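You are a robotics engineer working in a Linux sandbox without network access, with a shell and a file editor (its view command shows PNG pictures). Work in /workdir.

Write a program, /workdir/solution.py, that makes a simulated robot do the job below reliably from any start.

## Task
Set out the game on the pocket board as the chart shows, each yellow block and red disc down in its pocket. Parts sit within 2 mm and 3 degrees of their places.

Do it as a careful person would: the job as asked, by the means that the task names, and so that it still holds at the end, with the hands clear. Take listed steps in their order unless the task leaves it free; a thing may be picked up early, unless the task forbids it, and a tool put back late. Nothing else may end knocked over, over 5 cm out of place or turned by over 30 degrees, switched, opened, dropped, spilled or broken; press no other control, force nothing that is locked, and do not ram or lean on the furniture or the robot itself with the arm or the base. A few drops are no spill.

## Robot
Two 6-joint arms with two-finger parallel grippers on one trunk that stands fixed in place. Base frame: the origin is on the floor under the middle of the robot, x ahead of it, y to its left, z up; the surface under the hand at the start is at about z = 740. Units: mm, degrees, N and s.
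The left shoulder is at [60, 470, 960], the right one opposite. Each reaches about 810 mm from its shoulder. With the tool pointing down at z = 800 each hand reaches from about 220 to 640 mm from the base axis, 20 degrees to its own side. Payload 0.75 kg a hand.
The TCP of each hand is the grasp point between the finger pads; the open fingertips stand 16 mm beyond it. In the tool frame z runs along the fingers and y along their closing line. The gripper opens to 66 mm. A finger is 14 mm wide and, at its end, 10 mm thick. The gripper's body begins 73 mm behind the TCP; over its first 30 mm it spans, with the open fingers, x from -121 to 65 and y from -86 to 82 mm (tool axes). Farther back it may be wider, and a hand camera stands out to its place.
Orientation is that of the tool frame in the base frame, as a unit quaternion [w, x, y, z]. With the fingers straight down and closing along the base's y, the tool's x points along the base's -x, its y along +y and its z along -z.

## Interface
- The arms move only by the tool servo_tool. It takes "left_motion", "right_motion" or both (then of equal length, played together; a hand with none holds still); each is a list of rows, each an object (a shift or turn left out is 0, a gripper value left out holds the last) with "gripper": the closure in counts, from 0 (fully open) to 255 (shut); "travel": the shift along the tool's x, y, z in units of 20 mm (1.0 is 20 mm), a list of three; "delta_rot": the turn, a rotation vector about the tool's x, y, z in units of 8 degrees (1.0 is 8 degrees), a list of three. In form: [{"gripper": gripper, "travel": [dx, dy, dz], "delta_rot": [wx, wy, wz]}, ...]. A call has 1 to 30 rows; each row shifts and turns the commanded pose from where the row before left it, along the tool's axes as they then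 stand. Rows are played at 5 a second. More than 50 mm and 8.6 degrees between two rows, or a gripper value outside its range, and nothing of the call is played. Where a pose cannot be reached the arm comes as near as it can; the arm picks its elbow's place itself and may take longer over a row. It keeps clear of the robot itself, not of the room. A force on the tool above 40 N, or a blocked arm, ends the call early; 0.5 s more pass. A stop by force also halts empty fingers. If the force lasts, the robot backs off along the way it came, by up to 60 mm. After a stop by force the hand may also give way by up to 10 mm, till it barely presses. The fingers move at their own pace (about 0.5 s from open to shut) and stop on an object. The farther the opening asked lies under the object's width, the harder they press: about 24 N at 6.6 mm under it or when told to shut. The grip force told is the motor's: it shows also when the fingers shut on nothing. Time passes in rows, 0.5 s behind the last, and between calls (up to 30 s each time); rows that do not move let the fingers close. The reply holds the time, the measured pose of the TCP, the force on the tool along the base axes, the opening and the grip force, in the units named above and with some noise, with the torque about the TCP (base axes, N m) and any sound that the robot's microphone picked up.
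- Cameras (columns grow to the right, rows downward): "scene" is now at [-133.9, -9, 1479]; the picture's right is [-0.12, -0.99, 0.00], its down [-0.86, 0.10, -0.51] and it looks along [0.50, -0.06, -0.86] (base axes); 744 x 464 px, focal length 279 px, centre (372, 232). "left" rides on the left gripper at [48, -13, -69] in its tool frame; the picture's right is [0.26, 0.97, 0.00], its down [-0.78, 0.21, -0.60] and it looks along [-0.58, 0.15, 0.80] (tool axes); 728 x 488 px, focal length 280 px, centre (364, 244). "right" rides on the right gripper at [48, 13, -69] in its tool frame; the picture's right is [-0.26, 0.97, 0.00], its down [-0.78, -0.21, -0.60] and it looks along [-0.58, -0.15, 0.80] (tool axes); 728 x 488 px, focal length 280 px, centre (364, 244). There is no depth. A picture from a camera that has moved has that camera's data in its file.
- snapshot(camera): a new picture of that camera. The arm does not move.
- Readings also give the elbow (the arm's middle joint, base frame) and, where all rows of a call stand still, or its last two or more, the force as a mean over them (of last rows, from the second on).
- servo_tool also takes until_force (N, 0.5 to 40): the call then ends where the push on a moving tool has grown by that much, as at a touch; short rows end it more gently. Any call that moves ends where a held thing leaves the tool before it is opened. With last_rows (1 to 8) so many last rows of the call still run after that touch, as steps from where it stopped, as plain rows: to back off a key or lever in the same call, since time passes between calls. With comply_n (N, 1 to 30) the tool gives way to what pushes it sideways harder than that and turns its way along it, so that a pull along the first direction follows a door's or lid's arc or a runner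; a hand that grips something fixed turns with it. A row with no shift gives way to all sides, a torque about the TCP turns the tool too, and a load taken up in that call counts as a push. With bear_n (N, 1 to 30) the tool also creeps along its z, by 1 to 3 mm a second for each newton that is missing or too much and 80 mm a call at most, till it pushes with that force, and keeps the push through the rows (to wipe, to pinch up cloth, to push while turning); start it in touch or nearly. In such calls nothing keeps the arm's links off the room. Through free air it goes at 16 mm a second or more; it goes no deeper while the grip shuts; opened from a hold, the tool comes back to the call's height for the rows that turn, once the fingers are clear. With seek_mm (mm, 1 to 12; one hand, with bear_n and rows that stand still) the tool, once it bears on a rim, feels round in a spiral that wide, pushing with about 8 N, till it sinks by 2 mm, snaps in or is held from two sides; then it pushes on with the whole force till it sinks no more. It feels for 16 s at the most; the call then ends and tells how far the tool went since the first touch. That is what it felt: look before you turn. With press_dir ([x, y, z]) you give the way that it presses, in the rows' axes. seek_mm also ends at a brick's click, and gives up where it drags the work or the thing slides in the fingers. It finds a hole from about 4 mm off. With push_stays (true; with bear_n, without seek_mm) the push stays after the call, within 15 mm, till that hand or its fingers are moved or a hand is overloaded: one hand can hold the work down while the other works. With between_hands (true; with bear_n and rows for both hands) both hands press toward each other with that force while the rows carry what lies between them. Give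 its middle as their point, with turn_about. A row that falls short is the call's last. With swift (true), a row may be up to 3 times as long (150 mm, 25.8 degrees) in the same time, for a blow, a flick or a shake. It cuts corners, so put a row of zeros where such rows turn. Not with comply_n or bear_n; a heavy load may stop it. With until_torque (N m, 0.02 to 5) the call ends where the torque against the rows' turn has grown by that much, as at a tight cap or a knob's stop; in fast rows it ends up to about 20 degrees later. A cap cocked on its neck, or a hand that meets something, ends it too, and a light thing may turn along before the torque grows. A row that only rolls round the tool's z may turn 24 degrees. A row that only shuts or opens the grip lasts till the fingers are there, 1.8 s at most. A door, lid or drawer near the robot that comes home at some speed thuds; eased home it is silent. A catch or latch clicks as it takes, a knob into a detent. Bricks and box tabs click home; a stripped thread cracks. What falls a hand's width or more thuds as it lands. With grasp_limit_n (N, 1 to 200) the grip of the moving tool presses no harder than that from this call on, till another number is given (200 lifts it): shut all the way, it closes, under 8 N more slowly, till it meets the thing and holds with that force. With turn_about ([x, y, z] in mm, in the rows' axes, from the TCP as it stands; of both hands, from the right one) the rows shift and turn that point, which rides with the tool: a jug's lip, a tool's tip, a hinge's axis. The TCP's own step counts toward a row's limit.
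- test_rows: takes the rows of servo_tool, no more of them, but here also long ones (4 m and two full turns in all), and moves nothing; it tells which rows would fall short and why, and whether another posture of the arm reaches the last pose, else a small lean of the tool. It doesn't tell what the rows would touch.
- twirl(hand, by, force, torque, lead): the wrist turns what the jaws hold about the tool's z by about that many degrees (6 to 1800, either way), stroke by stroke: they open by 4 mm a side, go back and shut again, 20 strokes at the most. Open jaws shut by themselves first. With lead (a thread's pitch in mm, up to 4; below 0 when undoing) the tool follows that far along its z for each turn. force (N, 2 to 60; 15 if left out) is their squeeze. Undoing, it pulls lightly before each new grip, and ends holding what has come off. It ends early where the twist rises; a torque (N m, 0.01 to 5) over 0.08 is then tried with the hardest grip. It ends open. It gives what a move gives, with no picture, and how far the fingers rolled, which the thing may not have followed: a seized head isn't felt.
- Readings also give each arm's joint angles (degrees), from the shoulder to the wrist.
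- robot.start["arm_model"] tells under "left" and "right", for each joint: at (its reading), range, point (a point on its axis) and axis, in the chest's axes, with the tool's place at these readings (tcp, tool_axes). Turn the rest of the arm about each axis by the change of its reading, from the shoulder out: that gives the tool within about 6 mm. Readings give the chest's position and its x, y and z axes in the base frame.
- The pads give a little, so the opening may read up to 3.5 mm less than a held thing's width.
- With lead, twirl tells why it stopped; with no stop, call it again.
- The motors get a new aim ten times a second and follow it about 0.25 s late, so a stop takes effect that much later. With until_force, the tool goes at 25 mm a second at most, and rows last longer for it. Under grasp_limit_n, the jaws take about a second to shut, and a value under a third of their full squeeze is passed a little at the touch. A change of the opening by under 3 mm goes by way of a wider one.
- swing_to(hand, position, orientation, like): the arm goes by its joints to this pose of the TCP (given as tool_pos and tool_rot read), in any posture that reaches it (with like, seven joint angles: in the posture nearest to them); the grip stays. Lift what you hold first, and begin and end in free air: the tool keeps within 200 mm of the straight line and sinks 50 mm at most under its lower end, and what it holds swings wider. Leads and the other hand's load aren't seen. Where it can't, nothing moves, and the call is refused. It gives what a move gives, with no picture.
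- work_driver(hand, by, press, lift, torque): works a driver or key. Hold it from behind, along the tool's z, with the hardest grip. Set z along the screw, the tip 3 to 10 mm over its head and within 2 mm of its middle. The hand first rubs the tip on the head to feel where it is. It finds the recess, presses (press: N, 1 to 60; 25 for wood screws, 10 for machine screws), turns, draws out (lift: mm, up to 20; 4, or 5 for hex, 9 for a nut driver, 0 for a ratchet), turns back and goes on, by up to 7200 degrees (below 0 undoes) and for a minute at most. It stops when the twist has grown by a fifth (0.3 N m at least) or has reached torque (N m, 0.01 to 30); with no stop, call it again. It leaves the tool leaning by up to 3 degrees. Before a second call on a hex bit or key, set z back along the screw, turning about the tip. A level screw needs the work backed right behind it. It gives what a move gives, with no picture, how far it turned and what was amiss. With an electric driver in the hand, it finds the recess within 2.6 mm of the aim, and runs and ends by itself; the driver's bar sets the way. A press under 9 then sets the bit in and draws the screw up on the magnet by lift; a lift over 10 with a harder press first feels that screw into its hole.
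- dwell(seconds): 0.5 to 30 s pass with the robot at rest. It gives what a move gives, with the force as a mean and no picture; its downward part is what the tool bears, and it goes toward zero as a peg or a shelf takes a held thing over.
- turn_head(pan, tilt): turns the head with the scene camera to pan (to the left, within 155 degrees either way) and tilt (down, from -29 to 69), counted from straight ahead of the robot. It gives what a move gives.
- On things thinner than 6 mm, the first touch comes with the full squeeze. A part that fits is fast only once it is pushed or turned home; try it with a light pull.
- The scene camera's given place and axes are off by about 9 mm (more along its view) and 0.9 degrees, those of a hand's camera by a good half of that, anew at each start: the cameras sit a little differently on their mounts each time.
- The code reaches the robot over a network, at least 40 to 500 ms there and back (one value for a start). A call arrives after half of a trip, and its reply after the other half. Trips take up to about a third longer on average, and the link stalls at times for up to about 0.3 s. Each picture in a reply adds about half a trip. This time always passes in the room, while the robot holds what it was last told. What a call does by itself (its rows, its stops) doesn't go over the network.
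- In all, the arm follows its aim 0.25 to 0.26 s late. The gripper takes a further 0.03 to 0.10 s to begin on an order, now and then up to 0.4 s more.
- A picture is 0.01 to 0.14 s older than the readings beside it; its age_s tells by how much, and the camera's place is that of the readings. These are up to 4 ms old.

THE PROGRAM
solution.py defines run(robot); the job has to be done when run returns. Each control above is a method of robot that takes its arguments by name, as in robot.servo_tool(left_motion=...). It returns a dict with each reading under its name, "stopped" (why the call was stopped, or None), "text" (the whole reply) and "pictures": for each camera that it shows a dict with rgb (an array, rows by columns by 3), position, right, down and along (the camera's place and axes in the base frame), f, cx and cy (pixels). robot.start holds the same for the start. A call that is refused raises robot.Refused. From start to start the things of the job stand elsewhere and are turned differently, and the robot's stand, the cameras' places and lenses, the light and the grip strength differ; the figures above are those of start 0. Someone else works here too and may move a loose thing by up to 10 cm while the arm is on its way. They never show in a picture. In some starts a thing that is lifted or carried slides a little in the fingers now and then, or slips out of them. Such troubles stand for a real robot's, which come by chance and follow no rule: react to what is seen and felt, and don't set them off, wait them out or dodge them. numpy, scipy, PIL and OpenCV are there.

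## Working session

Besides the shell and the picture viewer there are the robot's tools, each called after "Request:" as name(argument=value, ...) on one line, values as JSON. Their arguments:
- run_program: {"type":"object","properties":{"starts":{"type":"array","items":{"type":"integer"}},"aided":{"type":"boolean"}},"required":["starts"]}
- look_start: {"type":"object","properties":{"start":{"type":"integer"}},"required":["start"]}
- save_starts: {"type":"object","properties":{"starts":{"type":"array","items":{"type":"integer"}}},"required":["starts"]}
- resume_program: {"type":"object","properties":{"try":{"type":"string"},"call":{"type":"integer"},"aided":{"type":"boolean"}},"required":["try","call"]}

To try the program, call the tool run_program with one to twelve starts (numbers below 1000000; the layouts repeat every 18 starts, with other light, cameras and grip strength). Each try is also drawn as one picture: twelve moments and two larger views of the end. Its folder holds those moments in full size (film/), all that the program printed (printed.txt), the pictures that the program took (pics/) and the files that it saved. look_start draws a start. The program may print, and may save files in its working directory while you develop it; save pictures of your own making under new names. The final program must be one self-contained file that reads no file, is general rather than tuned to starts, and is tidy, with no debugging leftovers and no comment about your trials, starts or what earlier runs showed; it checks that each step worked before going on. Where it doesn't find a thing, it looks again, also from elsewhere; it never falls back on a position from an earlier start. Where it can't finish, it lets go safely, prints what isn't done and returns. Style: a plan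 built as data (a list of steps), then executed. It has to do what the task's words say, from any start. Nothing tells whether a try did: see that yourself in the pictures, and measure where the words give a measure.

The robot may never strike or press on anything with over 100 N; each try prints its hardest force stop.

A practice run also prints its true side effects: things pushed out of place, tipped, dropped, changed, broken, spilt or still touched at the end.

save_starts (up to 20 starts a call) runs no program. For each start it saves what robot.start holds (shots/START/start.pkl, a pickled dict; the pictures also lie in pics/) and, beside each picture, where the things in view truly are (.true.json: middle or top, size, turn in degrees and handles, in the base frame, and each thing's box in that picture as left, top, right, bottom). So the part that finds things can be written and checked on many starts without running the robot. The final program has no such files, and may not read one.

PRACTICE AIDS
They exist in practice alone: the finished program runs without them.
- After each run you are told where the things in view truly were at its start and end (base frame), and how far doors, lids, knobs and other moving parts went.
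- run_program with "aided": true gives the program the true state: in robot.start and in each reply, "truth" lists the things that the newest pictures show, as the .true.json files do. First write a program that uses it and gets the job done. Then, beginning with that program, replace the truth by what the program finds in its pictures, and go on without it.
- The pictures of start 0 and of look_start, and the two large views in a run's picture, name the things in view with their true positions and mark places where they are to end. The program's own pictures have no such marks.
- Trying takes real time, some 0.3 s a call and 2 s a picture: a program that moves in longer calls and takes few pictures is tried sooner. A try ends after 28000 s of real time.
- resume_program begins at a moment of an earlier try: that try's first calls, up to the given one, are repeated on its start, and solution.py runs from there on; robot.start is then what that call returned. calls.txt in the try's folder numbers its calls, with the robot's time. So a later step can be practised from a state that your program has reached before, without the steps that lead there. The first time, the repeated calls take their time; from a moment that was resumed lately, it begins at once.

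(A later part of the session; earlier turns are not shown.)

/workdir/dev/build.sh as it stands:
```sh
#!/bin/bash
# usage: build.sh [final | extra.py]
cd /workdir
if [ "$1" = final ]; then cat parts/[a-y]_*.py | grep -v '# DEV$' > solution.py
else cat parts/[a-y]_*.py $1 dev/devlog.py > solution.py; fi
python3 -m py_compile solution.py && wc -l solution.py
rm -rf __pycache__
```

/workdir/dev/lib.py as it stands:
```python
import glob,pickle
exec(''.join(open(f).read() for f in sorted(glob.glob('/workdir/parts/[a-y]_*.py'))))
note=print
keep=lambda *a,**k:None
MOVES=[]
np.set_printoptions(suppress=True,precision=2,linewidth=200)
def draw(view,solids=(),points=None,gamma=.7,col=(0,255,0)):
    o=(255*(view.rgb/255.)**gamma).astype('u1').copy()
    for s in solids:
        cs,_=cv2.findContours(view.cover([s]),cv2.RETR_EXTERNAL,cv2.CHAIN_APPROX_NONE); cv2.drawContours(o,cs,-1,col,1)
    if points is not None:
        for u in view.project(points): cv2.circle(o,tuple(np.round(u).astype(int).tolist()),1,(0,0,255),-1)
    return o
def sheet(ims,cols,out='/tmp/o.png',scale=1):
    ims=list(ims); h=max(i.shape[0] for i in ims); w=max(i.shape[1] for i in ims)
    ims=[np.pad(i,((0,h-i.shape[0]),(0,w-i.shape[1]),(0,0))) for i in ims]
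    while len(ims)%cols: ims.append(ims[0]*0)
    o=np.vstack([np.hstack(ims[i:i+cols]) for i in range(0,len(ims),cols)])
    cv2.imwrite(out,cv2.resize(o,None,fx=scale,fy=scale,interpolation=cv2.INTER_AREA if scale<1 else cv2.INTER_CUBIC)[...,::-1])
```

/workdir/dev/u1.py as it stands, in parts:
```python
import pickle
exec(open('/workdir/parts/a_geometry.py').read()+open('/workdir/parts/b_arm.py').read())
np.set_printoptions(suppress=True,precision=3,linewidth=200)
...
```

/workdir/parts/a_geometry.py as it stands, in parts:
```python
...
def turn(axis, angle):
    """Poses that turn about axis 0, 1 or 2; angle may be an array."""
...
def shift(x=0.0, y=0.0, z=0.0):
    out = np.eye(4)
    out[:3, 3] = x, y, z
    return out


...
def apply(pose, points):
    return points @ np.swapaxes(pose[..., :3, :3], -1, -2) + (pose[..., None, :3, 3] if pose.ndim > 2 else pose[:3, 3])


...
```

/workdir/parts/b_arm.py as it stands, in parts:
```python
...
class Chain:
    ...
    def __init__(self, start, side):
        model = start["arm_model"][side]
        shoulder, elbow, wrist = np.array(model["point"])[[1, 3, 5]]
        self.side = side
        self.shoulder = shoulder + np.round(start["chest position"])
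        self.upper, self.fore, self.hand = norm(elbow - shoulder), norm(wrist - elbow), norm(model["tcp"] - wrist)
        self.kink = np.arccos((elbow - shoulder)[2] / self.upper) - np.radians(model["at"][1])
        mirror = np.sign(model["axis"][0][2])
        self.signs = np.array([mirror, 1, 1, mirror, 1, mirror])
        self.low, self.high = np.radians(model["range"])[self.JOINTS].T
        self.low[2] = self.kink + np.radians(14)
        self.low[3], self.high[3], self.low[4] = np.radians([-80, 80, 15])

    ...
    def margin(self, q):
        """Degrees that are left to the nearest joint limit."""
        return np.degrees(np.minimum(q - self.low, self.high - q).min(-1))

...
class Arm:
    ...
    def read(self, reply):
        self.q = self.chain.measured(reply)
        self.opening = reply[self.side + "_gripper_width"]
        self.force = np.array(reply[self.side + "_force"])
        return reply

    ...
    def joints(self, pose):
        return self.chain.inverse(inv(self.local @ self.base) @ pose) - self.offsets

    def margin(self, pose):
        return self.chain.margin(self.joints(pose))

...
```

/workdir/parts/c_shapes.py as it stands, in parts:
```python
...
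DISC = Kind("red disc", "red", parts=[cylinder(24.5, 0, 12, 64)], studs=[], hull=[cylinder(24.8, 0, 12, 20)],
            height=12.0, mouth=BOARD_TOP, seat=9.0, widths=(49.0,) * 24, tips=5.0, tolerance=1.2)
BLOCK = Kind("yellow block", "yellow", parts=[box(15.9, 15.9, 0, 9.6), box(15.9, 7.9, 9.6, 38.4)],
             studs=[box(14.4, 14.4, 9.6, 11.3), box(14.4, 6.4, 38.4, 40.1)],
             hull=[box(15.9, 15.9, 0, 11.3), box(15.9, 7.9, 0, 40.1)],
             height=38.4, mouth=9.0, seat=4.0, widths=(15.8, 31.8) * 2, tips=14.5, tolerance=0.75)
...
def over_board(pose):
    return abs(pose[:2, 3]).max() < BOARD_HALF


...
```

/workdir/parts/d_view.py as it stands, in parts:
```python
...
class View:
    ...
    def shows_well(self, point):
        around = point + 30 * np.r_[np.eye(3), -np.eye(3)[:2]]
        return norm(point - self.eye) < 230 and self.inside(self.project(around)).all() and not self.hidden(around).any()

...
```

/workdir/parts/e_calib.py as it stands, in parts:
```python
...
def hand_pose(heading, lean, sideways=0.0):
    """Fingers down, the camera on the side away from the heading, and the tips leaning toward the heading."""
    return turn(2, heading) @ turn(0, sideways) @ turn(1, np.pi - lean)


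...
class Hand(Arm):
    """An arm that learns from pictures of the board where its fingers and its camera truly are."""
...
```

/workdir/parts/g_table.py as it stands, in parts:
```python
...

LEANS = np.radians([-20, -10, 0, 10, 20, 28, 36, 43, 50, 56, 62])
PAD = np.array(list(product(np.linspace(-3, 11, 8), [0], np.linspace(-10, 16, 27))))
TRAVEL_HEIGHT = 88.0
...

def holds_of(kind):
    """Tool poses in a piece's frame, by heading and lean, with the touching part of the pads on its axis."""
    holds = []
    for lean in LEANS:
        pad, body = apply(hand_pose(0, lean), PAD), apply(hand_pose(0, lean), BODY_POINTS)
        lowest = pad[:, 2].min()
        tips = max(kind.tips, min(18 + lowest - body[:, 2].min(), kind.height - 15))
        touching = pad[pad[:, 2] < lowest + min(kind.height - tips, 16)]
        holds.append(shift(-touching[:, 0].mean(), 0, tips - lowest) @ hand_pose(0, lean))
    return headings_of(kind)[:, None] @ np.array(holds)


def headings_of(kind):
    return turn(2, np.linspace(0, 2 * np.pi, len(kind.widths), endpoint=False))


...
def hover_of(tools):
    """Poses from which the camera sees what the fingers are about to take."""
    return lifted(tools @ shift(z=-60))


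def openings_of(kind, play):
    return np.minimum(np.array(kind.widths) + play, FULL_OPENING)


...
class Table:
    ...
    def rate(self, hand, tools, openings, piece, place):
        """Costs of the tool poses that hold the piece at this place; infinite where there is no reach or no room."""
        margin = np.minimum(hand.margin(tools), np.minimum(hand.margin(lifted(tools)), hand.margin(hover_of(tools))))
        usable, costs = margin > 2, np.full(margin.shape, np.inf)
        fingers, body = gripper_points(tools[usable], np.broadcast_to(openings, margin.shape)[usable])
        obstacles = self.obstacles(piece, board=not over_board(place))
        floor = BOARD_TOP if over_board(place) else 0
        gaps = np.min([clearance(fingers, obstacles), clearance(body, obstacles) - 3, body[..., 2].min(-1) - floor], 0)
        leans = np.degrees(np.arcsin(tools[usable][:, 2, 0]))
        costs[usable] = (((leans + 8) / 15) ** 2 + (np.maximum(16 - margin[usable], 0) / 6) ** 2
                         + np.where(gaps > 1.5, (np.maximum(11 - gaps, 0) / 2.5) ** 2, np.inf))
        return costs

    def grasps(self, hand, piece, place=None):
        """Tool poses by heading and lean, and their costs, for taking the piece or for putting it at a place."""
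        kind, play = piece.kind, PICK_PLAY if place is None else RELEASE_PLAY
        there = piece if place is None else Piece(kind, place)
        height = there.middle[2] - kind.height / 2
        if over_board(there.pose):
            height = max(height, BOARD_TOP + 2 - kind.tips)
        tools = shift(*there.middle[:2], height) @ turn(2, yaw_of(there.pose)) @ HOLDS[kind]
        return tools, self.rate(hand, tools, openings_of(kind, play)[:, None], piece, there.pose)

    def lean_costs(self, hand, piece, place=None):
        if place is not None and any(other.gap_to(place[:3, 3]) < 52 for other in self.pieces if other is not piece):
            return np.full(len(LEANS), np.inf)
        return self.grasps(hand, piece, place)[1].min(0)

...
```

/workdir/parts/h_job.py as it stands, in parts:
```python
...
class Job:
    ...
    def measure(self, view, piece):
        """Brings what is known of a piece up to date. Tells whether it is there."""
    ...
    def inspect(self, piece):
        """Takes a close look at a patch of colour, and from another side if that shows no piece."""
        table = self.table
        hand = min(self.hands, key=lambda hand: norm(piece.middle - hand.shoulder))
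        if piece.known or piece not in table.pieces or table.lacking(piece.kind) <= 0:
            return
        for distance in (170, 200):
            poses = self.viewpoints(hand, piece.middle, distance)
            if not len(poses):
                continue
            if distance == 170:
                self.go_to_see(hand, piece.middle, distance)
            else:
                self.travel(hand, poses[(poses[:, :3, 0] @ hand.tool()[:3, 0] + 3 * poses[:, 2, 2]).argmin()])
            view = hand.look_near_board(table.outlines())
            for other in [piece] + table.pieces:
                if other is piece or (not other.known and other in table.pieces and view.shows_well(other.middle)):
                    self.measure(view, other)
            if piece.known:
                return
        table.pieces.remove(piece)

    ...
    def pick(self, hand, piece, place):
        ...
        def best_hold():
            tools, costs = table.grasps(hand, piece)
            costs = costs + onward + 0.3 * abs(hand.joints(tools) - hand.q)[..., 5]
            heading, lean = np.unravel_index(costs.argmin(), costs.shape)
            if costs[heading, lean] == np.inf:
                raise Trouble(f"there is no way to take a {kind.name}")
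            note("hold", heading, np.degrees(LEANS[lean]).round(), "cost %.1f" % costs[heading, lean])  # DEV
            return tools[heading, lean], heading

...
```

```bash
cd /workdir/dev; cat > w5.py <<'E'
from lib import *
S=pickle.load(open(f'/workdir/shots/4/start.pkl','rb'))
class R: start=S
h=Hand(R,'left')
for lean,skew,back,tips in product((52,56,60),(0,8,14),(0,6),(23,28)):
    l=np.radians(lean)
    pad=apply(hand_pose(0,l),PAD); low=pad[:,2].min(); t=pad[pad[:,2]<low+38.4-tips]
    H=shift(-t[:,0].mean()-back,0,tips-low)@hand_pose(0,l)
    T=shift(686,76)@turn(2,np.radians(-53+skew))@H
    print(lean,skew,back,tips,'tip x',apply(H,np.array([[11,0,16.],[-3,0,16]]))[:,[0,2]].ravel().round(),np.degrees(h.joints(T))[1:5].round(1),np.degrees(h.joints(hover_of(T)))[3:5].round())
E
python3 w5.py
```

```text
52 0 0 23 tip x [ 4. 23. 12. 34.] [ 73.8  32.2 -41.2  32. ] [-56.  27.]
52 0 0 28 tip x [ 2. 28. 11. 39.] [ 72.4  34.1 -41.8  31.7] [-56.  27.]
52 0 6 23 tip x [-2. 23.  6. 34.] [ 71.3  37.1 -44.3  30.3] [-58.  27.]
52 0 6 28 tip x [-4. 28.  5. 39.] [ 70.1  38.7 -44.8  30.1] [-59.  26.]
52 8 0 23 tip x [ 4. 23. 12. 34.] [ 70.3  39.3 -34.1  23.2] [-52.  18.]
52 8 0 28 tip x [ 2. 28. 11. 39.] [ 69.1  40.9 -34.6  23. ] [-53.  18.]
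52 8 6 23 tip x [-2. 23.  6. 34.] [ 68.3  43.5 -37.4  21.5] [-55.  17.]
52 8 6 28 tip x [-4. 28.  5. 39.] [ 67.1  44.8 -37.8  21.4] [-56.  17.]
52 14 0 23 tip x [ 4. 23. 12. 34.] [ 69.   42.  -21.9  18.6] [-39.  12.]
52 14 0 28 tip x [ 2. 28. 11. 39.] [ 67.8  43.4 -22.2  18.4] [-41.  11.]
52 14 6 23 tip x [-2. 23.  6. 34.] [ 67.1  46.  -24.7  16.7] [-44.  11.]
52 14 6 28 tip x [-4. 28.  5. 39.] [ 66.   47.2 -25.   16.6] [-45.  11.]
56 0 0 23 tip x [ 5. 23. 13. 35.] [ 72.2  37.8 -53.7  27.5] [-71.  25.]
56 0 0 28 tip x [ 3. 28. 11. 40.] [ 70.9  39.4 -54.4  27.3] [-72.  25.]
56 0 6 23 tip x [-1. 23.  7. 35.] [ 70.2  41.8 -57.3  26.5] [-73.  25.]
56 0 6 28 tip x [-3. 28.  5. 40.] [ 69.   43.3 -57.8  26.4] [-74.  25.]
56 8 0 23 tip x [ 5. 23. 13. 35.] [ 69.2  44.1 -49.6  18. ] [-76.  15.]
56 8 0 28 tip x [ 3. 28. 11. 40.] [ 68.   45.5 -50.3  17.9] [-77.  15.]
56 8 6 23 tip x [-1. 23.  7. 35.] [ 67.4  47.7 -54.6  17. ] [-80.  15.]
56 8 6 28 tip x [-3. 28.  5. 40.] [ 66.3  49.  -55.2  16.9] [-81.  15.]
56 14 0 23 tip x [ 5. 23. 13. 35.] [ 68.   46.5 -36.9  12.2] [-77.   8.]
56 14 0 28 tip x [ 3. 28. 11. 40.] [ 66.8  47.9 -37.6  12. ] [-79.   8.]
56 14 6 23 tip x [-1. 23.  7. 35.] [ 66.3  50.  -43.   10.8] [-85.   8.]
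56 14 6 28 tip x [-3. 28.  5. 40.] [ 65.2  51.3 -43.7  10.7] [-87.   8.]
60 0 0 23 tip x [ 6. 23. 13. 35.] [ 71.5  41.7 -68.4  25. ] [-86.  25.]
60 0 0 28 tip x [ 4. 28. 11. 40.] [ 70.3  43.2 -69.   25. ] [-87.  25.]
60 0 6 23 tip x [ 0. 23.  7. 35.] [ 69.8  45.3 -72.3  24.6] [-88.  26.]
60 0 6 28 tip x [-2. 28.  5. 40.] [ 68.7  46.6 -72.8  24.6] [-89.  26.]
60 8 0 23 tip x [ 6. 23. 13. 35.] [ 68.7  47.6 -72.1  15.2] [-101.   16.]
60 8 0 28 tip x [ 4. 28. 11. 40.] [ 67.6  49.  -72.9  15.2] [-102.   16.]
60 8 6 23 tip x [ 0. 23.  7. 35.] [ 67.2  50.9 -78.5  14.9] [-104.   17.]
60 8 6 28 tip x [-2. 28.  5. 40.] [ 66.1  52.2 -79.1  14.9] [-105.   17.]
60 14 0 23 tip x [ 6. 23. 13. 35.] [ 67.6  50.  -70.6   8.2] [-121.   10.]
60 14 0 28 tip x [ 4. 28. 11. 40.] [ 66.5  51.3 -71.9   8.1] [-123.   10.]
60 14 6 23 tip x [ 0. 23.  7. 35.] [ 66.1  53.2 -82.5   7.9] [-126.   11.]
60 14 6 28 tip x [-2. 28.  5. 40.] [ 65.   54.4 -83.6   7.9] [-127.   11.]
```

Request:
save_starts(starts=[22,40,58])

```text
shots/22: start.pkl, pics/000_scene.true.json, pics/000_right.true.json, pics/000_left.true.json
shots/40: start.pkl, pics/000_scene.true.json, pics/000_right.true.json, pics/000_left.true.json
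shots/58: start.pkl, pics/000_scene.true.json, pics/000_right.true.json, pics/000_left.true.json
```

```bash
cd /workdir; python3 -c "
import json,pickle
for s in (4,22,40,58):
  S=pickle.load(open(f'shots/{s}/start.pkl','rb')); print(s,S['chest position'],S['chest axes'][0])
  print(sorted({(t['name'][:1],*t['centre'][:2],t['yaw']) for c in ('scene','left','right') for t in json.load(open(f'/workdir/shots/{s}/pics/000_{c}.true.json'))['things'] if t['name'] in ('glued block','thick disc','game chart')}))
"
```

```text
4 [-0.0, -0.2, 960.0] [1.0, 0.0, 0.0]
[('g', 473.0, 201.0, 78.0), ('g', 474.0, -334.0, 35.0), ('g', 578.0, 25.0, 36.0), ('g', 582.0, -83.0, 83.0), ('g', 686.0, 76.0, 37.0), ('g', 741.0, -119.0, -86.0), ('t', 346.0, 121.0, 153.0), ('t', 424.0, -229.0, -174.0), ('t', 522.0, -247.0, 16.0), ('t', 602.0, -339.0, -125.0)]
22 [0.1, 0.0, 960.0] [1.0, 0.0004, 0.0]
[('g', 473.0, 201.0, 78.0), ('g', 474.0, -334.0, 35.0), ('g', 578.0, 25.0, 36.0), ('g', 582.0, -83.0, 83.0), ('g', 686.0, 76.0, 37.0), ('t', 346.0, 121.0, 153.0), ('t', 424.0, -229.0, -174.0), ('t', 523.0, -247.0, 16.0), ('t', 602.0, -339.0, -125.0)]
40 [0.1, -0.1, 959.9] [1.0, 0.0004, 0.0]
[('g', 473.0, 201.0, 78.0), ('g', 474.0, -334.0, 35.0), ('g', 578.0, 25.0, 36.0), ('g', 582.0, -83.0, 83.0), ('g', 686.0, 76.0, 37.0), ('t', 346.0, 121.0, 153.0), ('t', 424.0, -229.0, -174.0), ('t', 523.0, -247.0, 16.0), ('t', 602.0, -339.0, -125.0)]
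58 [-0.1, -0.1, 960.1] [1.0, 0.0, 0.0]
[('g', 473.0, 201.0, 78.0), ('g', 474.0, -334.0, 35.0), ('g', 578.0, 25.0, 36.0), ('g', 582.0, -83.0, 83.0), ('g', 686.0, 76.0, 37.0), ('t', 346.0, 121.0, 153.0), ('t', 424.0, -229.0, -174.0), ('t', 522.0, -247.0, 16.0), ('t', 602.0, -339.0, -125.0)]
```

```bash
cd /workdir; python3 - <<'E'
p='parts/g_table.py'; s=open(p).read()
s=s.replace("LEANS = np.radians([-20, -10, 0, 10, 20, 28, 36, 43, 50, 56, 62])\n",'''# Styles of holding: lean and skew in degrees, and how many mm short of the piece's axis the pads stay.
PLAIN_STYLES = [(lean, 0, 0) for lean in (-20, -10, 0, 10, 20, 28, 35, 41, 47, 52)]
STYLES = {DISC: PLAIN_STYLES,
          BLOCK: PLAIN_STYLES + [(52, side * skew, short) for side in (-1, 1) for skew, short in ((8, 3), (14, 3), (14, 8))]}
''')
a=s.index("def holds_of"); b=s.index("def headings_of")
s=s[:a]+'''def holds_of(kind):
    """Tool poses in a piece's frame, by heading and style, with the touching part of the pads on its axis."""
    holds = []
    for lean, skew, short in STYLES[kind]:
        leaning = hand_pose(0, np.radians(lean))
        pad = apply(leaning, PAD)
        lowest = pad[:, 2].min()
        tips = max(kind.tips, min(lean / 2 - 1, kind.height - 13))
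        touching = pad[pad[:, 2] < lowest + min(kind.height - tips, 16)]
        holds.append(turn(2, np.radians(skew)) @ shift(-touching[:, 0].mean() - short, 0, tips - lowest) @ leaning)
    return headings_of(kind)[:, None] @ np.array(holds)


'''+s[b:]
s=s.replace('''        return tools, self.rate(hand, tools, openings_of(kind, play)[:, None], piece, there.pose)
''','''        strain = abs(np.array(STYLES[kind]))[:, 1:].sum(1) * (5 if over_board(there.pose) else 0.25)
        return tools, strain + self.rate(hand, tools, openings_of(kind, play)[:, None], piece, there.pose)
''')
s=s.replace("np.full(len(LEANS), np.inf)","np.full(len(STYLES[piece.kind]), np.inf)").replace("lean_costs","style_costs").replace("by heading and lean","by heading and style")
s=s.replace("margin > 2, np.full","margin > 1, np.full").replace("(np.maximum(16 - margin[usable], 0) / 6) ** 2","np.maximum(40 / margin[usable] - 2.5, 0)")
open(p,'w').write(s)
p='parts/h_job.py'; s=open(p).read()
s=s.replace("lean_costs","style_costs").replace("heading, lean = np.unravel","heading, style = np.unravel").replace("[heading, lean]","[heading, style]").replace("np.degrees(LEANS[lean]).round()","STYLES[kind][style]")
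open(p,'w').write(s)
p='parts/b_arm.py'; s=open(p).read()
s=s.replace("np.radians([-80, 80, 15])","np.radians([-85, 85, 7])")
open(p,'w').write(s)
E
cd dev; python3 w4.py; cd ..; dev/build.sh
```

```text
0 9 9 r0.0R r1.5R r2.2L r0.1L y0.0R y1.3R y0.3L y0.0R y0.0R 3.4s
1 9 9 r0.0R r0.0R r2.5L r0.2L y0.0R y1.4L y0.5L y0.0R y1.1R 3.3s
2 9 9 r0.0R r0.0R r3.0R r0.1L y0.0R y1.4L y0.4L y0.0R y0.0R 3.3s
3 9 9 r0.0R r0.0R r5.7R r2.0L y0.0R y0.1R y0.1R y0.0R y0.0R 3.1s
4 9 9 r0.0R r0.0R r0.0R r0.5L y8.9R y38.9LR y5.2L y0.0R y11.3L 3.0s
5 9 9 r0.0R r1.3R r1.3L r0.0L y5.9R y1.3L y0.0L y0.5R y0.8L 3.1s
6 9 9 r25.4R r0.0R r0.8L r0.0L y4.2R y1.3L y0.0L y0.0R y0.0L 3.1s
7 9 9 r1.3R r0.0R r1.3L r0.0L y1.3R y6.1L y0.0L y0.0R y0.8L 3.1s
8 9 9 r7.0L r0.0R r0.0R r0.0L y0.0R y2.9L y0.0L y0.0R y2.6R 2.9s
9 9 9 r0.0R r0.0R r2.3L r0.1L y0.0R y0.0R y0.3L y0.0R y0.0R 3.5s
10 9 9 r2.4R r0.0R r0.0R r0.0L y0.0R y1.0L y0.0L y5.9L y0.6L 3.1s
11 9 9 r2.1R r0.0R r7.2R r0.5L y1.4R y6.6R y5.4L y0.0R y8.5L 2.5s
12 9 9 r1.0R r0.0R r2.7L r0.0L y0.0R y4.6L y0.9L y0.0R y2.8L 2.7s
13 9 9 r12.8R r0.0R r1.8R r0.0L y1.0R y8.9L y0.0L y0.0R y0.0R 3.0s
14 9 9 r0.0R r0.0R r0.0R r10.9L y0.0R y2.0R y8.8R y0.0R y6.5R 2.8s
15 9 9 r0.0L r0.0R r1.3R r0.0L y1.5R y3.5L y0.0L y0.0R y0.7R 3.3s
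16 9 9 r0.0R r0.0R r4.8R r0.4L y0.0R y8.1R y5.1L y0.0R y8.8L 3.2s
17 9 9 r0.0R r0.0R r1.3L r0.0L y4.5R y1.3L y0.0L y0.0R y0.8L 3.5s
1424 solution.py
```

Request:
run_program(starts=[0], aided=true)

```text
start 0: the program ran to its end; ended at 156 s after 58 calls; force stops 0; side effects: none; picture: runs/013_start0/film.png
truly, at the start (base frame, mm): glued block middle [458.0, -331.0, 759.0], turned -166.0 degrees; thick disc middle [388.0, -244.0, 746.0], turned 50.0 degrees; glued block middle [381.0, 162.0, 759.0], turned 64.0 degrees; glued block middle [487.0, -113.0, 759.0], turned 36.0 degrees; thick disc middle [230.0, -310.0, 746.0], turned 17.0 degrees; thick disc middle [477.0, 95.0, 746.0], turned -68.0 degrees; thick disc middle [301.0, 117.0, 746.0], turned 173.0 degrees; glued block middle [309.0, -227.0, 759.0], turned 87.0 degrees; glued block middle [396.0, 43.0, 759.0], turned -17.0 degrees; game chart middle [646.0, -114.0, 786.0], turned -88.0 degrees; yellow plug middle [381.0, 335.0, 746.0], turned -90.0 degrees; yellow lead middle [271.0, 365.0, 743.0]; yellow plug middle [381.0, 395.0, 746.0], turned -90.0 degrees
truly, at the end (base frame, mm): glued block middle [458.0, -331.0, 759.0], turned -166.0 degrees; thick disc middle [388.0, -244.0, 746.0], turned 50.0 degrees; glued block middle [381.0, 162.0, 759.0], turned 64.0 degrees; glued block middle [487.0, -113.0, 759.0], turned 36.0 degrees; thick disc middle [230.0, -310.0, 746.0], turned 17.0 degrees; thick disc middle [477.0, 95.0, 746.0], turned -68.0 degrees; thick disc middle [301.0, 117.0, 746.0], turned 173.0 degrees; glued block middle [309.0, -227.0, 759.0], turned 87.0 degrees; glued block middle [396.0, 43.0, 759.0], turned -17.0 degrees; yellow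 plug middle [381.0, 335.0, 746.0], turned -90.0 degrees; yellow lead middle [271.0, 365.0, 743.0]; yellow plug middle [381.0, 395.0, 746.0], turned -90.0 degrees; game chart middle [646.0, -114.0, 786.0], turned -88.0 degrees
~~^^^^^^^^^^^^^^^
  File "solution.py", line 1356, in run
    job.execute(job.plan_sweep())
    ~~~~~~~~~~~^^^^^^^^^^^^^^^^^^
  File "solution.py", line 1030, in execute
    note("--", _Robot.calls, action, *[getattr(a, "side", None) or (a.kind.colour + str(a.pose[:2, 3]) if isinstance(a, Piece) else a[:2, 3] if isinstance(a, np.ndarray) else a) for a in arguments])  # DEV
                                                                                                                                    ~^^^^^^^
IndexError: too many indices for array: array is 1-dimensional, but 2 were indexed
```

```bash
cd /workdir; wc -l parts/*; python3 - <<'E'
p='parts/h_job.py'; s=open(p).read()
s=s.replace("a[:2, 3] if isinstance(a, np.ndarray) else a","a[:2, 3] if np.ndim(a) == 2 else a")
open(p,'w').write(s)
E
cut -c1-250 runs/013_start0/notes.txt | head -80
```

```text
   87 parts/a_geometry.py
  158 parts/b_arm.py
  154 parts/c_shapes.py
  194 parts/d_view.py
  103 parts/e_calib.py
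  135 parts/f_pieces.py
  180 parts/g_table.py
  356 parts/h_job.py
 1367 total
-- 0 recover left
-- 2 recover right
-- 4 park left
-- 5 park right
-- 6 find_board_and_chart
truth g(458, -331, 759, -166, 0) t(388, -244, 746, 50, 0) g(381, 162, 759, 64, 0) g(487, -113, 759, 36, 0) t(230, -310, 746, 17, 0) t(477, 95, 746, -68, 0) t(301, 117, 746, 173, 0) g(309, -227, 759, 87, 0) g(396, 43, 759, -17, 0)
scene 0.940621 [ 354.26 -102.09  740.     -0.     -0.     -0.15] ('yyrrryyry', array([325.12,  24.18,   0.  ,   0.  ,   0.  ,   1.78]))
-- 8 survey
truth g(458, -331, 759, -166, 0) t(388, -244, 746, 50, 0) g(381, 162, 759, 64, 0) g(487, -113, 759, 36, 0) t(230, -310, 746, 17, 0) t(477, 95, 746, -68, 0) t(301, 117, 746, 173, 0) g(309, -227, 759, 87, 0) g(396, 43, 759, -17, 0)
survey r[ -87. -216.]0.14 r[-24. 216.]0.14 r[  75. -150.]0.14 r[165. 198.]0.10 r[237. 414.]-0.04 r[177. 402.]-0.07 r[228. 462.]-0.12 r[174. 447.]-0.10 y[ -12. -126.]0.16 y[ 57. 144.]0.15 y[ 48. 261.]0.09 y[228. 537.]-0.08 y[150. -12.]0.13 y[ 120. -22
-- 9 calibrate left
sight left 0.85 466 466 [-37.14   7.75   1.46  -1.24   3.82   4.46]
sight left 0.91 485 485 [-0.13 -1.95  1.82  0.11 -0.19  0.2 ]
sight left 0.92 437 437 [ 1.05 -0.92  1.88 -0.58 -0.07 -0.24]
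sight left 0.92 529 528 [ 0.4   0.05 -0.19  0.01  0.17  0.1 ]
sight left 0.90 529 529 [-0.17  0.03 -0.35 -0.03  0.09  0.05]
sight left 0.91 487 487 [-0.24 -0.25  0.18 -0.01 -0.04 -0.07]
-- 24 calibrate right
sight right 0.87 444 444 [-27.4   13.13  -2.81   2.64  -0.21  -0.9 ]
sight right 0.89 496 496 [-0.94 -4.25 -1.23 -1.69 -0.68 -0.53]
sight right 0.88 526 526 [-5.26 -0.41  1.14 -1.32  0.88  0.7 ]
sight right 0.85 464 464 [ 1.6   0.07  0.68 -0.13 -0.08 -0.13]
sight right 0.86 505 505 [-0.02  0.38  0.08  0.14  0.06  0.09]
sight right 0.91 485 485 [ 0.14 -0.63 -0.35 -0.06 -0.15 -0.06]
-- 40 inspect yellow[ 120. -228.]
board 182 182 [ 0.67 -0.64  0.3  -0.09 -0.03 -0.05]
locate yellow [ 130.37 -231.14   -3.34    0.04   -0.4    14.6 ] d 173 sought 250 share 0.81 fill 1.00
locate red [  60.81 -143.61   -0.47    0.43    0.33   -0.  ] d 213 sought 298 share 0.84 fill 1.00
locate yellow [ 130.38 -231.13   -3.24    0.02   -0.37   14.55] d 172 sought 250 share 0.81 fill 1.00
-- 42 inspect red[ -87. -216.]
board 57 57 [-0.35 -0.08 -0.15 -0.03 -0.02  0.  ]
locate red [ -96.24 -210.19    0.52    0.35    0.41   -0.  ] d 178 sought 292 share 0.89 fill 1.00
locate red [ -96.23 -210.18    0.52    0.33    0.43   -0.  ] d 178 sought 292 share 0.89 fill 1.00
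-- 44 inspect red[  60.81 -143.61]
-- 44 inspect yellow[ -12. -126.]
board 96 96 [-0.2  -0.09 -0.23  0.01 -0.04  0.02]
locate yellow [ -17.89 -127.58   -1.91    0.15    0.2    86.84] d 174 sought 248 share 0.81 fill 1.00
locate yellow [ -17.91 -127.56   -1.82    0.16    0.2    86.92] d 173 sought 248 share 0.82 fill 1.00
-- 46 inspect yellow[150. -12.]
board 337 337 [ 0.25 -0.23 -0.14 -0.02  0.08  0.01]
locate yellow [159.66 -13.96  -3.08   0.21  -0.27  36.22] d 171 sought 248 share 0.85 fill 1.00
locate yellow [159.66 -13.94  -3.03   0.19  -0.3   36.18] d 171 sought 248 share 0.84 fill 1.00
-- 48 inspect yellow[ 57. 144.]
board 197 197 [-0.03  0.2  -0.09  0.03 -0.01  0.06]
locate yellow [ 69.69 142.25  -1.58  -0.11  -0.08 163.24] d 179 sought 185 share 0.86 fill 1.00
locate yellow [ 69.7  142.24  -1.6   -0.11  -0.05 163.27] d 179 sought 185 share 0.86 fill 1.00
-- 52 inspect red[165. 198.]
board 0 0 [0. 0. 0. 0. 0. 0.]
locate red [150.17 195.29  -0.2   -0.03  -0.5   -0.  ] d 169 sought 241 share 1.00 fill 1.00
locate red [150.19 195.29  -0.2   -0.04  -0.57  -0.  ] d 169 sought 241 share 1.00 fill 1.00
-- 54 inspect red[-24. 216.]
board 95 95 [ 0.18  0.58  0.03 -0.08  0.09  0.03]
locate red [-26.15 216.73   0.27  -0.27  -0.57  -0.  ] d 168 sought 265 share 0.85 fill 1.00
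locate red [-26.16 216.73   0.29  -0.27  -0.54  -0.  ] d 168 sought 265 share 0.84 fill 1.00
-- 56 inspect yellow[ 48. 261.]
board 33 33 [-0.15  0.23 -0.25 -0.03  0.03  0.01]
locate yellow [ 53.77 261.79  -1.15   0.22   0.21  63.74] d 174 sought 246 share 0.64 fill 0.98
locate yellow [ 53.78 261.79  -1.22   0.21   0.23  63.66] d 174 sought 246 share 0.65 fill 0.98
-- 58 inspect red[237. 414.]
-- 58 inspect yellow[ 42. 432.]
-- 58 inspect red[177. 402.]
-- 58 inspect yellow[228. 537.]
-- 58 inspect yellow[ 42. 489.]
-- 58 inspect red[174. 447.]
-- 58 inspect red[228. 462.]
-- 58 inspect yellow[195. 408.]
-- 58 inspect yellow[198. 459.]
Traceback (most recent call last):
  File "solution.py", line 1418, in run
    _inner(_Robot(robot))
    ~~~~~~^^^^^^^^^^^^^^^
  File "solution.py", line 1356, in run
    job.execute(job.plan_sweep())
    ~~~~~~~~~~~^^^^^^^^^^^^^^^^^^
  File "solution.py", line 1030, in execute
    note("--", _Robot.calls, action, *[getattr(a, "side", None) or (a.kind.colour + str(a.pose[:2, 3]) if isinstance(a, Piece) else a[:2, 3] if isinstance(a, np.ndarray) else a) for a in arguments])  # DEV
                                                                                                                                    ~^^^^^^^
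IndexError: too many indices for array: array is 1-dimensional, but 2 were indexed
```

```bash
cd /workdir; python3 - <<'E'
p='parts/h_job.py'; s=open(p).read()
s=s.replace('''            for other in [piece] + table.pieces:
                if other is piece or (not other.known and other in table.pieces and view.shows_well(other.middle)):
                    self.measure(view, other)
            if piece.known:
                return
''','''            if self.measure(view, piece):
                for other in table.pieces:
                    if other in table.pieces and not other.known and view.shows_well(other.middle):
                        self.measure(view, other)
                return
''')
open(p,'w').write(s)
E
dev/build.sh
```

```text
1424 solution.py
```

Request:
run_program(starts=[0], aided=true)

```text
start 0: the program ran to its end; ended at 2735 s after 1375 calls; force stops 1, the hardest at 53 N; side effects: none; picture: runs/014_start0/film.png
truly, at the start (base frame, mm): glued block middle [458.0, -331.0, 759.0], turned -166.0 degrees; thick disc middle [388.0, -244.0, 746.0], turned 50.0 degrees; glued block middle [381.0, 162.0, 759.0], turned 64.0 degrees; glued block middle [487.0, -113.0, 759.0], turned 36.0 degrees; thick disc middle [230.0, -310.0, 746.0], turned 17.0 degrees; thick disc middle [477.0, 95.0, 746.0], turned -68.0 degrees; thick disc middle [301.0, 117.0, 746.0], turned 173.0 degrees; glued block middle [309.0, -227.0, 759.0], turned 87.0 degrees; glued block middle [396.0, 43.0, 759.0], turned -17.0 degrees; game chart middle [646.0, -114.0, 786.0], turned -88.0 degrees; yellow plug middle [381.0, 335.0, 746.0], turned -90.0 degrees; yellow lead middle [271.0, 365.0, 743.0]; yellow plug middle [381.0,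 395.0, 746.0], turned -90.0 degrees
truly, at the end (base frame, mm): glued block middle [264.0, -152.0, 761.0], turned -179.0 degrees; thick disc middle [389.0, -100.0, 755.0], turned 65.0 degrees; glued block middle [326.0, -38.0, 763.0], turned 90.0 degrees; glued block middle [389.0, -162.0, 763.0], turned 0.0 degrees; thick disc middle [327.0, -162.0, 755.0], turned -42.0 degrees; thick disc middle [326.0, -100.0, 755.0], turned -83.0 degrees; thick disc middle [265.0, -39.0, 755.0], turned 69.0 degrees; glued block middle [265.0, -100.0, 763.0], turned 0.0 degrees; glued block middle [388.0, -37.0, 763.0], turned -90.0 degrees; yellow lead middle [271.0, 365.0, 743.0]; yellow plug middle [381.0, 395.0, 746.0], turned -90.0 degrees; yellow plug middle [381.0, 335.0, 746.0], turned -90.0 degrees
Looking again: a yellow block does not go into its pocket.
Looking again: a yellow block does not go into its pocket.
Looking again: a yellow block does not go into its pocket.
Looking again: a yellow block does not go into its pocket.
Looking again: the right arm was stopped: stopped in row 8 (right hand): the force on the tool passed its limit at 53 N (the readings are from after the stop); the commanded pose is now the measured one.
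Looking again: a yellow block does not go into its pocket.
Looking again: the fingers did not get down round a yellow block.
Looking again: the fingers did not get down round a yellow block.
Looking again: the fingers did not get down round a yellow block.
Looking again: the fingers did not get down round a yellow block.
Looking again: the fingers did not get down round a yellow block.
Looking again: a yellow block does not lie as it should.
Looking again: the fingers did not get down round a yellow block.
The game is set out.
```

```bash
cd /workdir; sed -n '/^next/,$p' runs/014_start0/notes.txt | grep -v '^next' | cut -c1-150 | sed 's/  */ /g' | head -150
```

```text
-- 58 pick right red[ 61. -143.74] [62. 0.]
hold 4 (10, 0, 0) cost 0.3
locate red [ 61.35 -143.84 -0.3 0.19 0.15 0. ] d 160 sought 289 share 0.92 fill 1.00
hold 4 (10, 0, 0) cost 0.0
grasp miss [0.64 1.14 2.06] [-0.3 1. 2.1]
grasp miss [-0.29 0.74 0.07] [0.4 0.2 1.3]
width 48.1
-- 68 insert right [62. 0.]
carry cost 0.0 margin 32
board 178 178 [-0.04 -0.08 -0.39 -0.2 -0.15 -0.02]
in hand 239 223 [ 0.61 0.29 -0.08 -0.56 0.89 -0.05]
gate 0 [-0.38 0.14 6.19] [0. 1.7 1.4] [0. 0.]
lower [-0.82 0.99 0.27] [1.2 0.1 1.5]
-- 77 check right red[61.73 1.46]
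board 313 313 [0.24 0.02 0.28 0.02 0.07 0.01]
locate red [61.7 -0.45 8.38 -0.16 1.27 -0. ] d 157 sought 207 share 1.00 fill 0.98
-- 80 pick right red[ -96.32 -210.15] [ 0. -62.]
hold 12 (10, 0, 0) cost 1.7
locate red [ -96.29 -209.78 0.45 0.1 0.66 -0. ] d 162 sought 289 share 0.91 fill 1.00
hold 12 (10, 0, 0) cost 1.1
grasp miss [0.71 1.04 1.69] [ 0.9 -0.3 1.7]
grasp miss [ 0.05 0.62 -0.42] [-0.6 -0.2 1.3]
width 48.1
-- 89 insert right [ 0. -62.]
carry cost 0.0 margin 31
board 304 304 [ 0.03 0.25 -0.3 -0.04 -0.1 -0.05]
in hand 238 212 [-2.88 0.69 -1.06 -0.31 0.66 -0. ]
gate 0 [ 0.54 -0.8 6.66] [0.7 0.6 1.5] [0. 0.]
lower [0.42 0.01 2.09] [0.1 0.4 4.9]
push [0.32 0.19 1.4 ] [-1.1 -1.2 7.8]
-- 99 check right red[ 0.23 -61.8 ]
board 457 457 [ 0.22 -0.09 0.39 -0.02 -0.02 0.02]
locate red [ 0.01 -62.22 8.8 -0.66 1.2 -0. ] d 160 sought 207 share 0.96 fill 0.99
-- 102 pick left red[150.69 195.61] [0. 0.]
hold 22 (20, 0, 0) cost 2.0
locate red [150.61 195.28 -1.03 -0.31 -0.48 -0. ] d 158 sought 292 share 0.90 fill 1.00
hold 22 (20, 0, 0) cost 2.0
grasp miss [-0.25 -1.66 1.32] [ 0.3 -0.2 0. ]
grasp miss [-0.04 -1.52 0.51] [-1.2 0.3 1.2]
width 48.1
-- 112 insert left [0. 0.]
carry cost 2.5 margin 12
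board 300 300 [-0.08 -0.37 -0.06 -0.05 0.09 0.02]
in hand 247 191 [ 0.08 -0.6 0.26 0.65 1.34 0.01]
gate 0 [3.29 1.18 6.42] [-1.2 2.9 0.9] [0. 0.]
gate 1 [-0.24 0.17 5.84] [-2.1 3.2 1.3] [-1.32 -0.47]
lower [-0.61 0.98 0.23] [-2. 5.7 2.8]
-- 126 check left red[-0.53 0.88]
board 420 420 [0.15 0.1 0.01 0.03 0.05 0. ]
locate red [-1.42 0.4 9.61 -0.61 0.81 0. ] d 154 sought 209 share 0.97 fill 0.97
-- 129 pick left red[-26.17 216.68] [-62. 62.]
hold 22 (10, 0, 0) cost 0.1
locate red [-26.09 217.01 -0.7 -0.34 -0.44 0. ] d 155 sought 289 share 0.96 fill 1.00
hold 22 (10, 0, 0) cost 0.0
grasp miss [ 2.06 -1.29 1.63] [ 0. -0.3 1.7]
grasp miss [ 1.88 -0.94 0.32] [ 0. -1. 1.2]
width 48.1
-- 138 insert left [-62. 62.]
carry cost 0.1 margin 20
board 231 231 [-0.63 -0.1 -0.29 -0.06 0.16 -0.04]
in hand 251 219 [-0.54 -0.49 -0.11 -0.32 0.33 0.12]
gate 0 [ 0.62 -0.02 7.46] [-0.3 -0.9 0.4] [0. 0.]
lower [ 1.27 -0.61 3.43] [0.5 1.1 5.7]
board 235 235 [ 0.01 -0.19 0.02 0. 0.02 -0.02]
in hand 252 223 [ 0.15 -0.07 0.03 -0.41 -0.87 0.1 ]
gate 1 [2.66 0.68 5.67] [-2.9 5.2 0.9] [0. 0.]
gate 2 [-1.41 -0.47 6.31] [ 1.3 -1.1 1.4] [-1.06 -0.27]
gate 3 [-0.43 -1.23 8.22] [ 0.6 -0.6 1.6] [-0.5 -0.08]
lower [-0.22 -1.95 3.38] [ 1.3 -0.9 5.8]
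board 238 238 [ 0.14 0.1 0.02 -0.03 -0.03 0.02]
in hand 250 229 [ 0.17 -0.12 0.03 -0.77 -1.15 -0.03]
gate 4 [0.34 0.63 6.21] [-1.3 1.8 1. ] [-0.5 -0.08]
lower [0.45 1.79 1.11] [0.2 1.6 1. ]
push [ 0.35 1.26 -0.04] [-0.4 2.4 4.2]
-- 172 check left red[-61.33 62.77]
board 414 414 [-0.08 -0.02 0.35 -0. -0.05 0.06]
locate red [-61.47 62.2 10.46 -0.19 0.58 -0. ] d 153 sought 210 share 0.89 fill 1.00
-- 175 pick right yellow[ 130.38 -231.19] [ 62. -62.]
hold 0 (10, 0, 0) cost 0.1
locate yellow [ 131.9 -231.15 -1.23 0.23 -0.12 14.98] d 149 sought 256 share 0.88 fill 1.00
hold 0 (10, 0, 0) cost 0.0
grasp miss [0.75 1.64 1.62] [ 1. -0.5 1.2]
grasp miss [ 0.17 1.06 -0.21] [-0.3 0.2 1.5]
width 15.0
-- 185 insert right [ 62. -62.]
carry cost 0.0 margin 31
board 138 138 [ 0.23 -0.21 -0.6 0.01 -0.15 -0.05]
in hand 124 89 [ 1.28 -0.39 0.14 -0.49 -22.76 0.42]
gate 0 [-0.6 0.88 7.91] [-2.7 -2.6 0.7] [0. 0.]
gate 1 [-1.37 -0.18 6.25] [-1.7 -0.8 0.7] [ 0.24 -0.35]
gate 2 [0.66 0.2 8.25] [ 0.4 -0.2 1.1] [ 0.79 -0.28]
lower [0.36 0.03 3.64] [-1. -1.8 7.3]
board 155 155 [-0.08 0.25 0.16 0.06 0.04 -0. ]
in hand 125 98 [-0.12 0.07 -0.2 0.31 0. -0.25]
gate 3 [ 1.12 -0.74 7.8 ] [0.5 1. 1. ] [ 0.79 -0.28]
gate 4 [-0.14 -0.04 6.98] [ 0.8 -0.4 1.6] [0.34 0.02]
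lower [0.02 0.1 3.54] [-0.9 -1.4 6. ]
board 144 144 [-0.22 -0.05 0.06 -0.01 0.06 -0.01]
in hand 125 98 [-0. 0.09 -0.06 0.05 -0.03 -0.07]
gate 5 [0.35 0.1 7.98] [-0.7 0.5 1.3] [0.34 0.02]
lower [0.48 0.13 3.47] [-1.2 -0.6 5.2]
board 147 147 [ 0.22 -0.14 -0.19 0.04 -0.03 0.01]
in hand 125 96 [ 0. -0.07 -0.42 0.11 0.02 -0.06]
gate 6 [-0.39 -0.69 7.84] [-1.3 -0.6 1.4] [0.34 0.02]
lower [-0.93 -0.46 3.26] [-3. -2. 4.7]
push [-0.64 -0.15 3. ] [-3. -2.7 10.4]
board 149 149 [-0.04 0.08 -0.32 -0. -0. -0.01]
in hand 184 152 [-0.01 0.07 0.07 0.14 -0.04 -0.02]
gate 7 [0.18 0.81 9.06] [ 0.2 -0.6 1.4] [0.34 0.02]
lower [-0.36 0.61 3.73] [-0.8 -0.9 8.8]
board 149 149 [-0.01 -0.02 0.37 -0.03 -0.01 0.01]
in hand 184 155 [-0.01 0.02 -0. 0.02 0.01 -0.02]
gate 8 [1.56 0.85 8.71] [0.8 0.3 0.9] [0.34 0.02]
gate 9 [-0.15 1.85 8.47] [0.2 0.7 1.1] [-0.28 -0.32]
gate 10 [2.28 0.63 9.04] [-1.5 -1.3 0.7] [-0.22 -1.06]
gate 11 [0.29 0.59 9.61] [0.6 1.1 1.1] [-1.13 -1.32]
lower [-1.31 -0.25 3.07] [-0.9 -1.8 9.9]
board 146 146 [ 0.07 0.08 -0.25 0.02 -0.03 -0. ]
in hand 184 155 [ 0.03 0.05 0.11 -0. -0.05 -0.04]
gate 12 [-0.41 -0.47 8.41] [0.4 0.1 1.2] [-1.13 -1.32]
lower [-0.19 -0.32 3.31] [-0.5 -0.7 6. ]
board 143 143 [-0.02 0.08 0.03 0.02 0.03 0.01]
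in hand 125 97 [-0.02 -0.02 -0.05 0.05 0.09 0.02]
gate 13 [-1.24 -0.35 9.04] [1.6 1. 1.4] [-1.13 -1.32]
lower [-1.95 -0.6 3.43] [-1.8 -1.3 5.9]
board 145 145 [ 0.07 -0.07 0.02 -0.01 -0.02 0. ]
in hand 184 152 [ 0.02 -0.02 -0.04 -0.07 -0.08 -0.01]
gate 14 [-1.13 -0.59 8.1 ] [0.6 0.7 1. ] [-1.13 -1.32]
lower [-1.15 -0.41 3.32] [ 0.5 -0.6 6.1]
board 147 147 [-0.19 -0.02 0.13 -0.01 0. -0.02]
in hand 125 98 [ 0.02 0.05 -0.22 0.16 0.03 -0. ]
gate 15 [-0.64 -0.02 7.4 ] [1.3 0.4 1. ] [-1.13 -1.32]
lower [-1.37 -0.28 3.05] [-1.1 -0.6 5.8]
board 145 145 [ 0.15 -0.2 -0.02 -0.03 0.02 0.01]
in hand 185 153 [-0.03 0.02 0.32 -0.03 -0.01 -0.01]
gate 16 [-0.77 -0.99 8.27] [ 0.3 -0.3 1.5] [-1.13 -1.32]
lower [-1.43 -0.14 3.54] [-2.2 -1.6 6.7]
board 141 141 [-0.06 0.08 -0.15 -0. -0.02 -0. ]
in hand 183 149 [ 0.03 -0.11 0.26 -0.26 -0.03 -0.12]
gate 17 [-3.36 -0.29 7.07] [0.7 0.2 1.2] [-1.13 -1.32]
gate 18 [ 0.06 -0.81 8.47] [0.9 0.1 1.8] [ 0.21 -1.2 ]
lower [-0.86 -0.35 3.57] [-2.3 -1.3 9. ]
board 145 145 [-0.14 0.01 -0.12 0.03 0.01 0.03]
in hand 125 100 [-0.01 0.09 -0.46 0.23 0.03 0.1 ]
gate 19 [ 0.37 -0.77 8.66] [-1.4 -2. 1.9] [ 0.21 -1.2 ]
lower [ 0.67 -0.09 3.43] [-4. -2.4 5.4]
board 150 150 [ 0.1 0.09 0.3 -0.04 -0.03 -0.03]
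in hand 125 100 [ 0. 0.01 -0.06 0.07 0.01 0.06]
gate 20 [1.02 0.28 8.28] [0.1 1.2 1.1] [ 0.21 -1.2 ]
lower [0.42 0.14 2.94] [ 0.6 -0.2 5. ]
```

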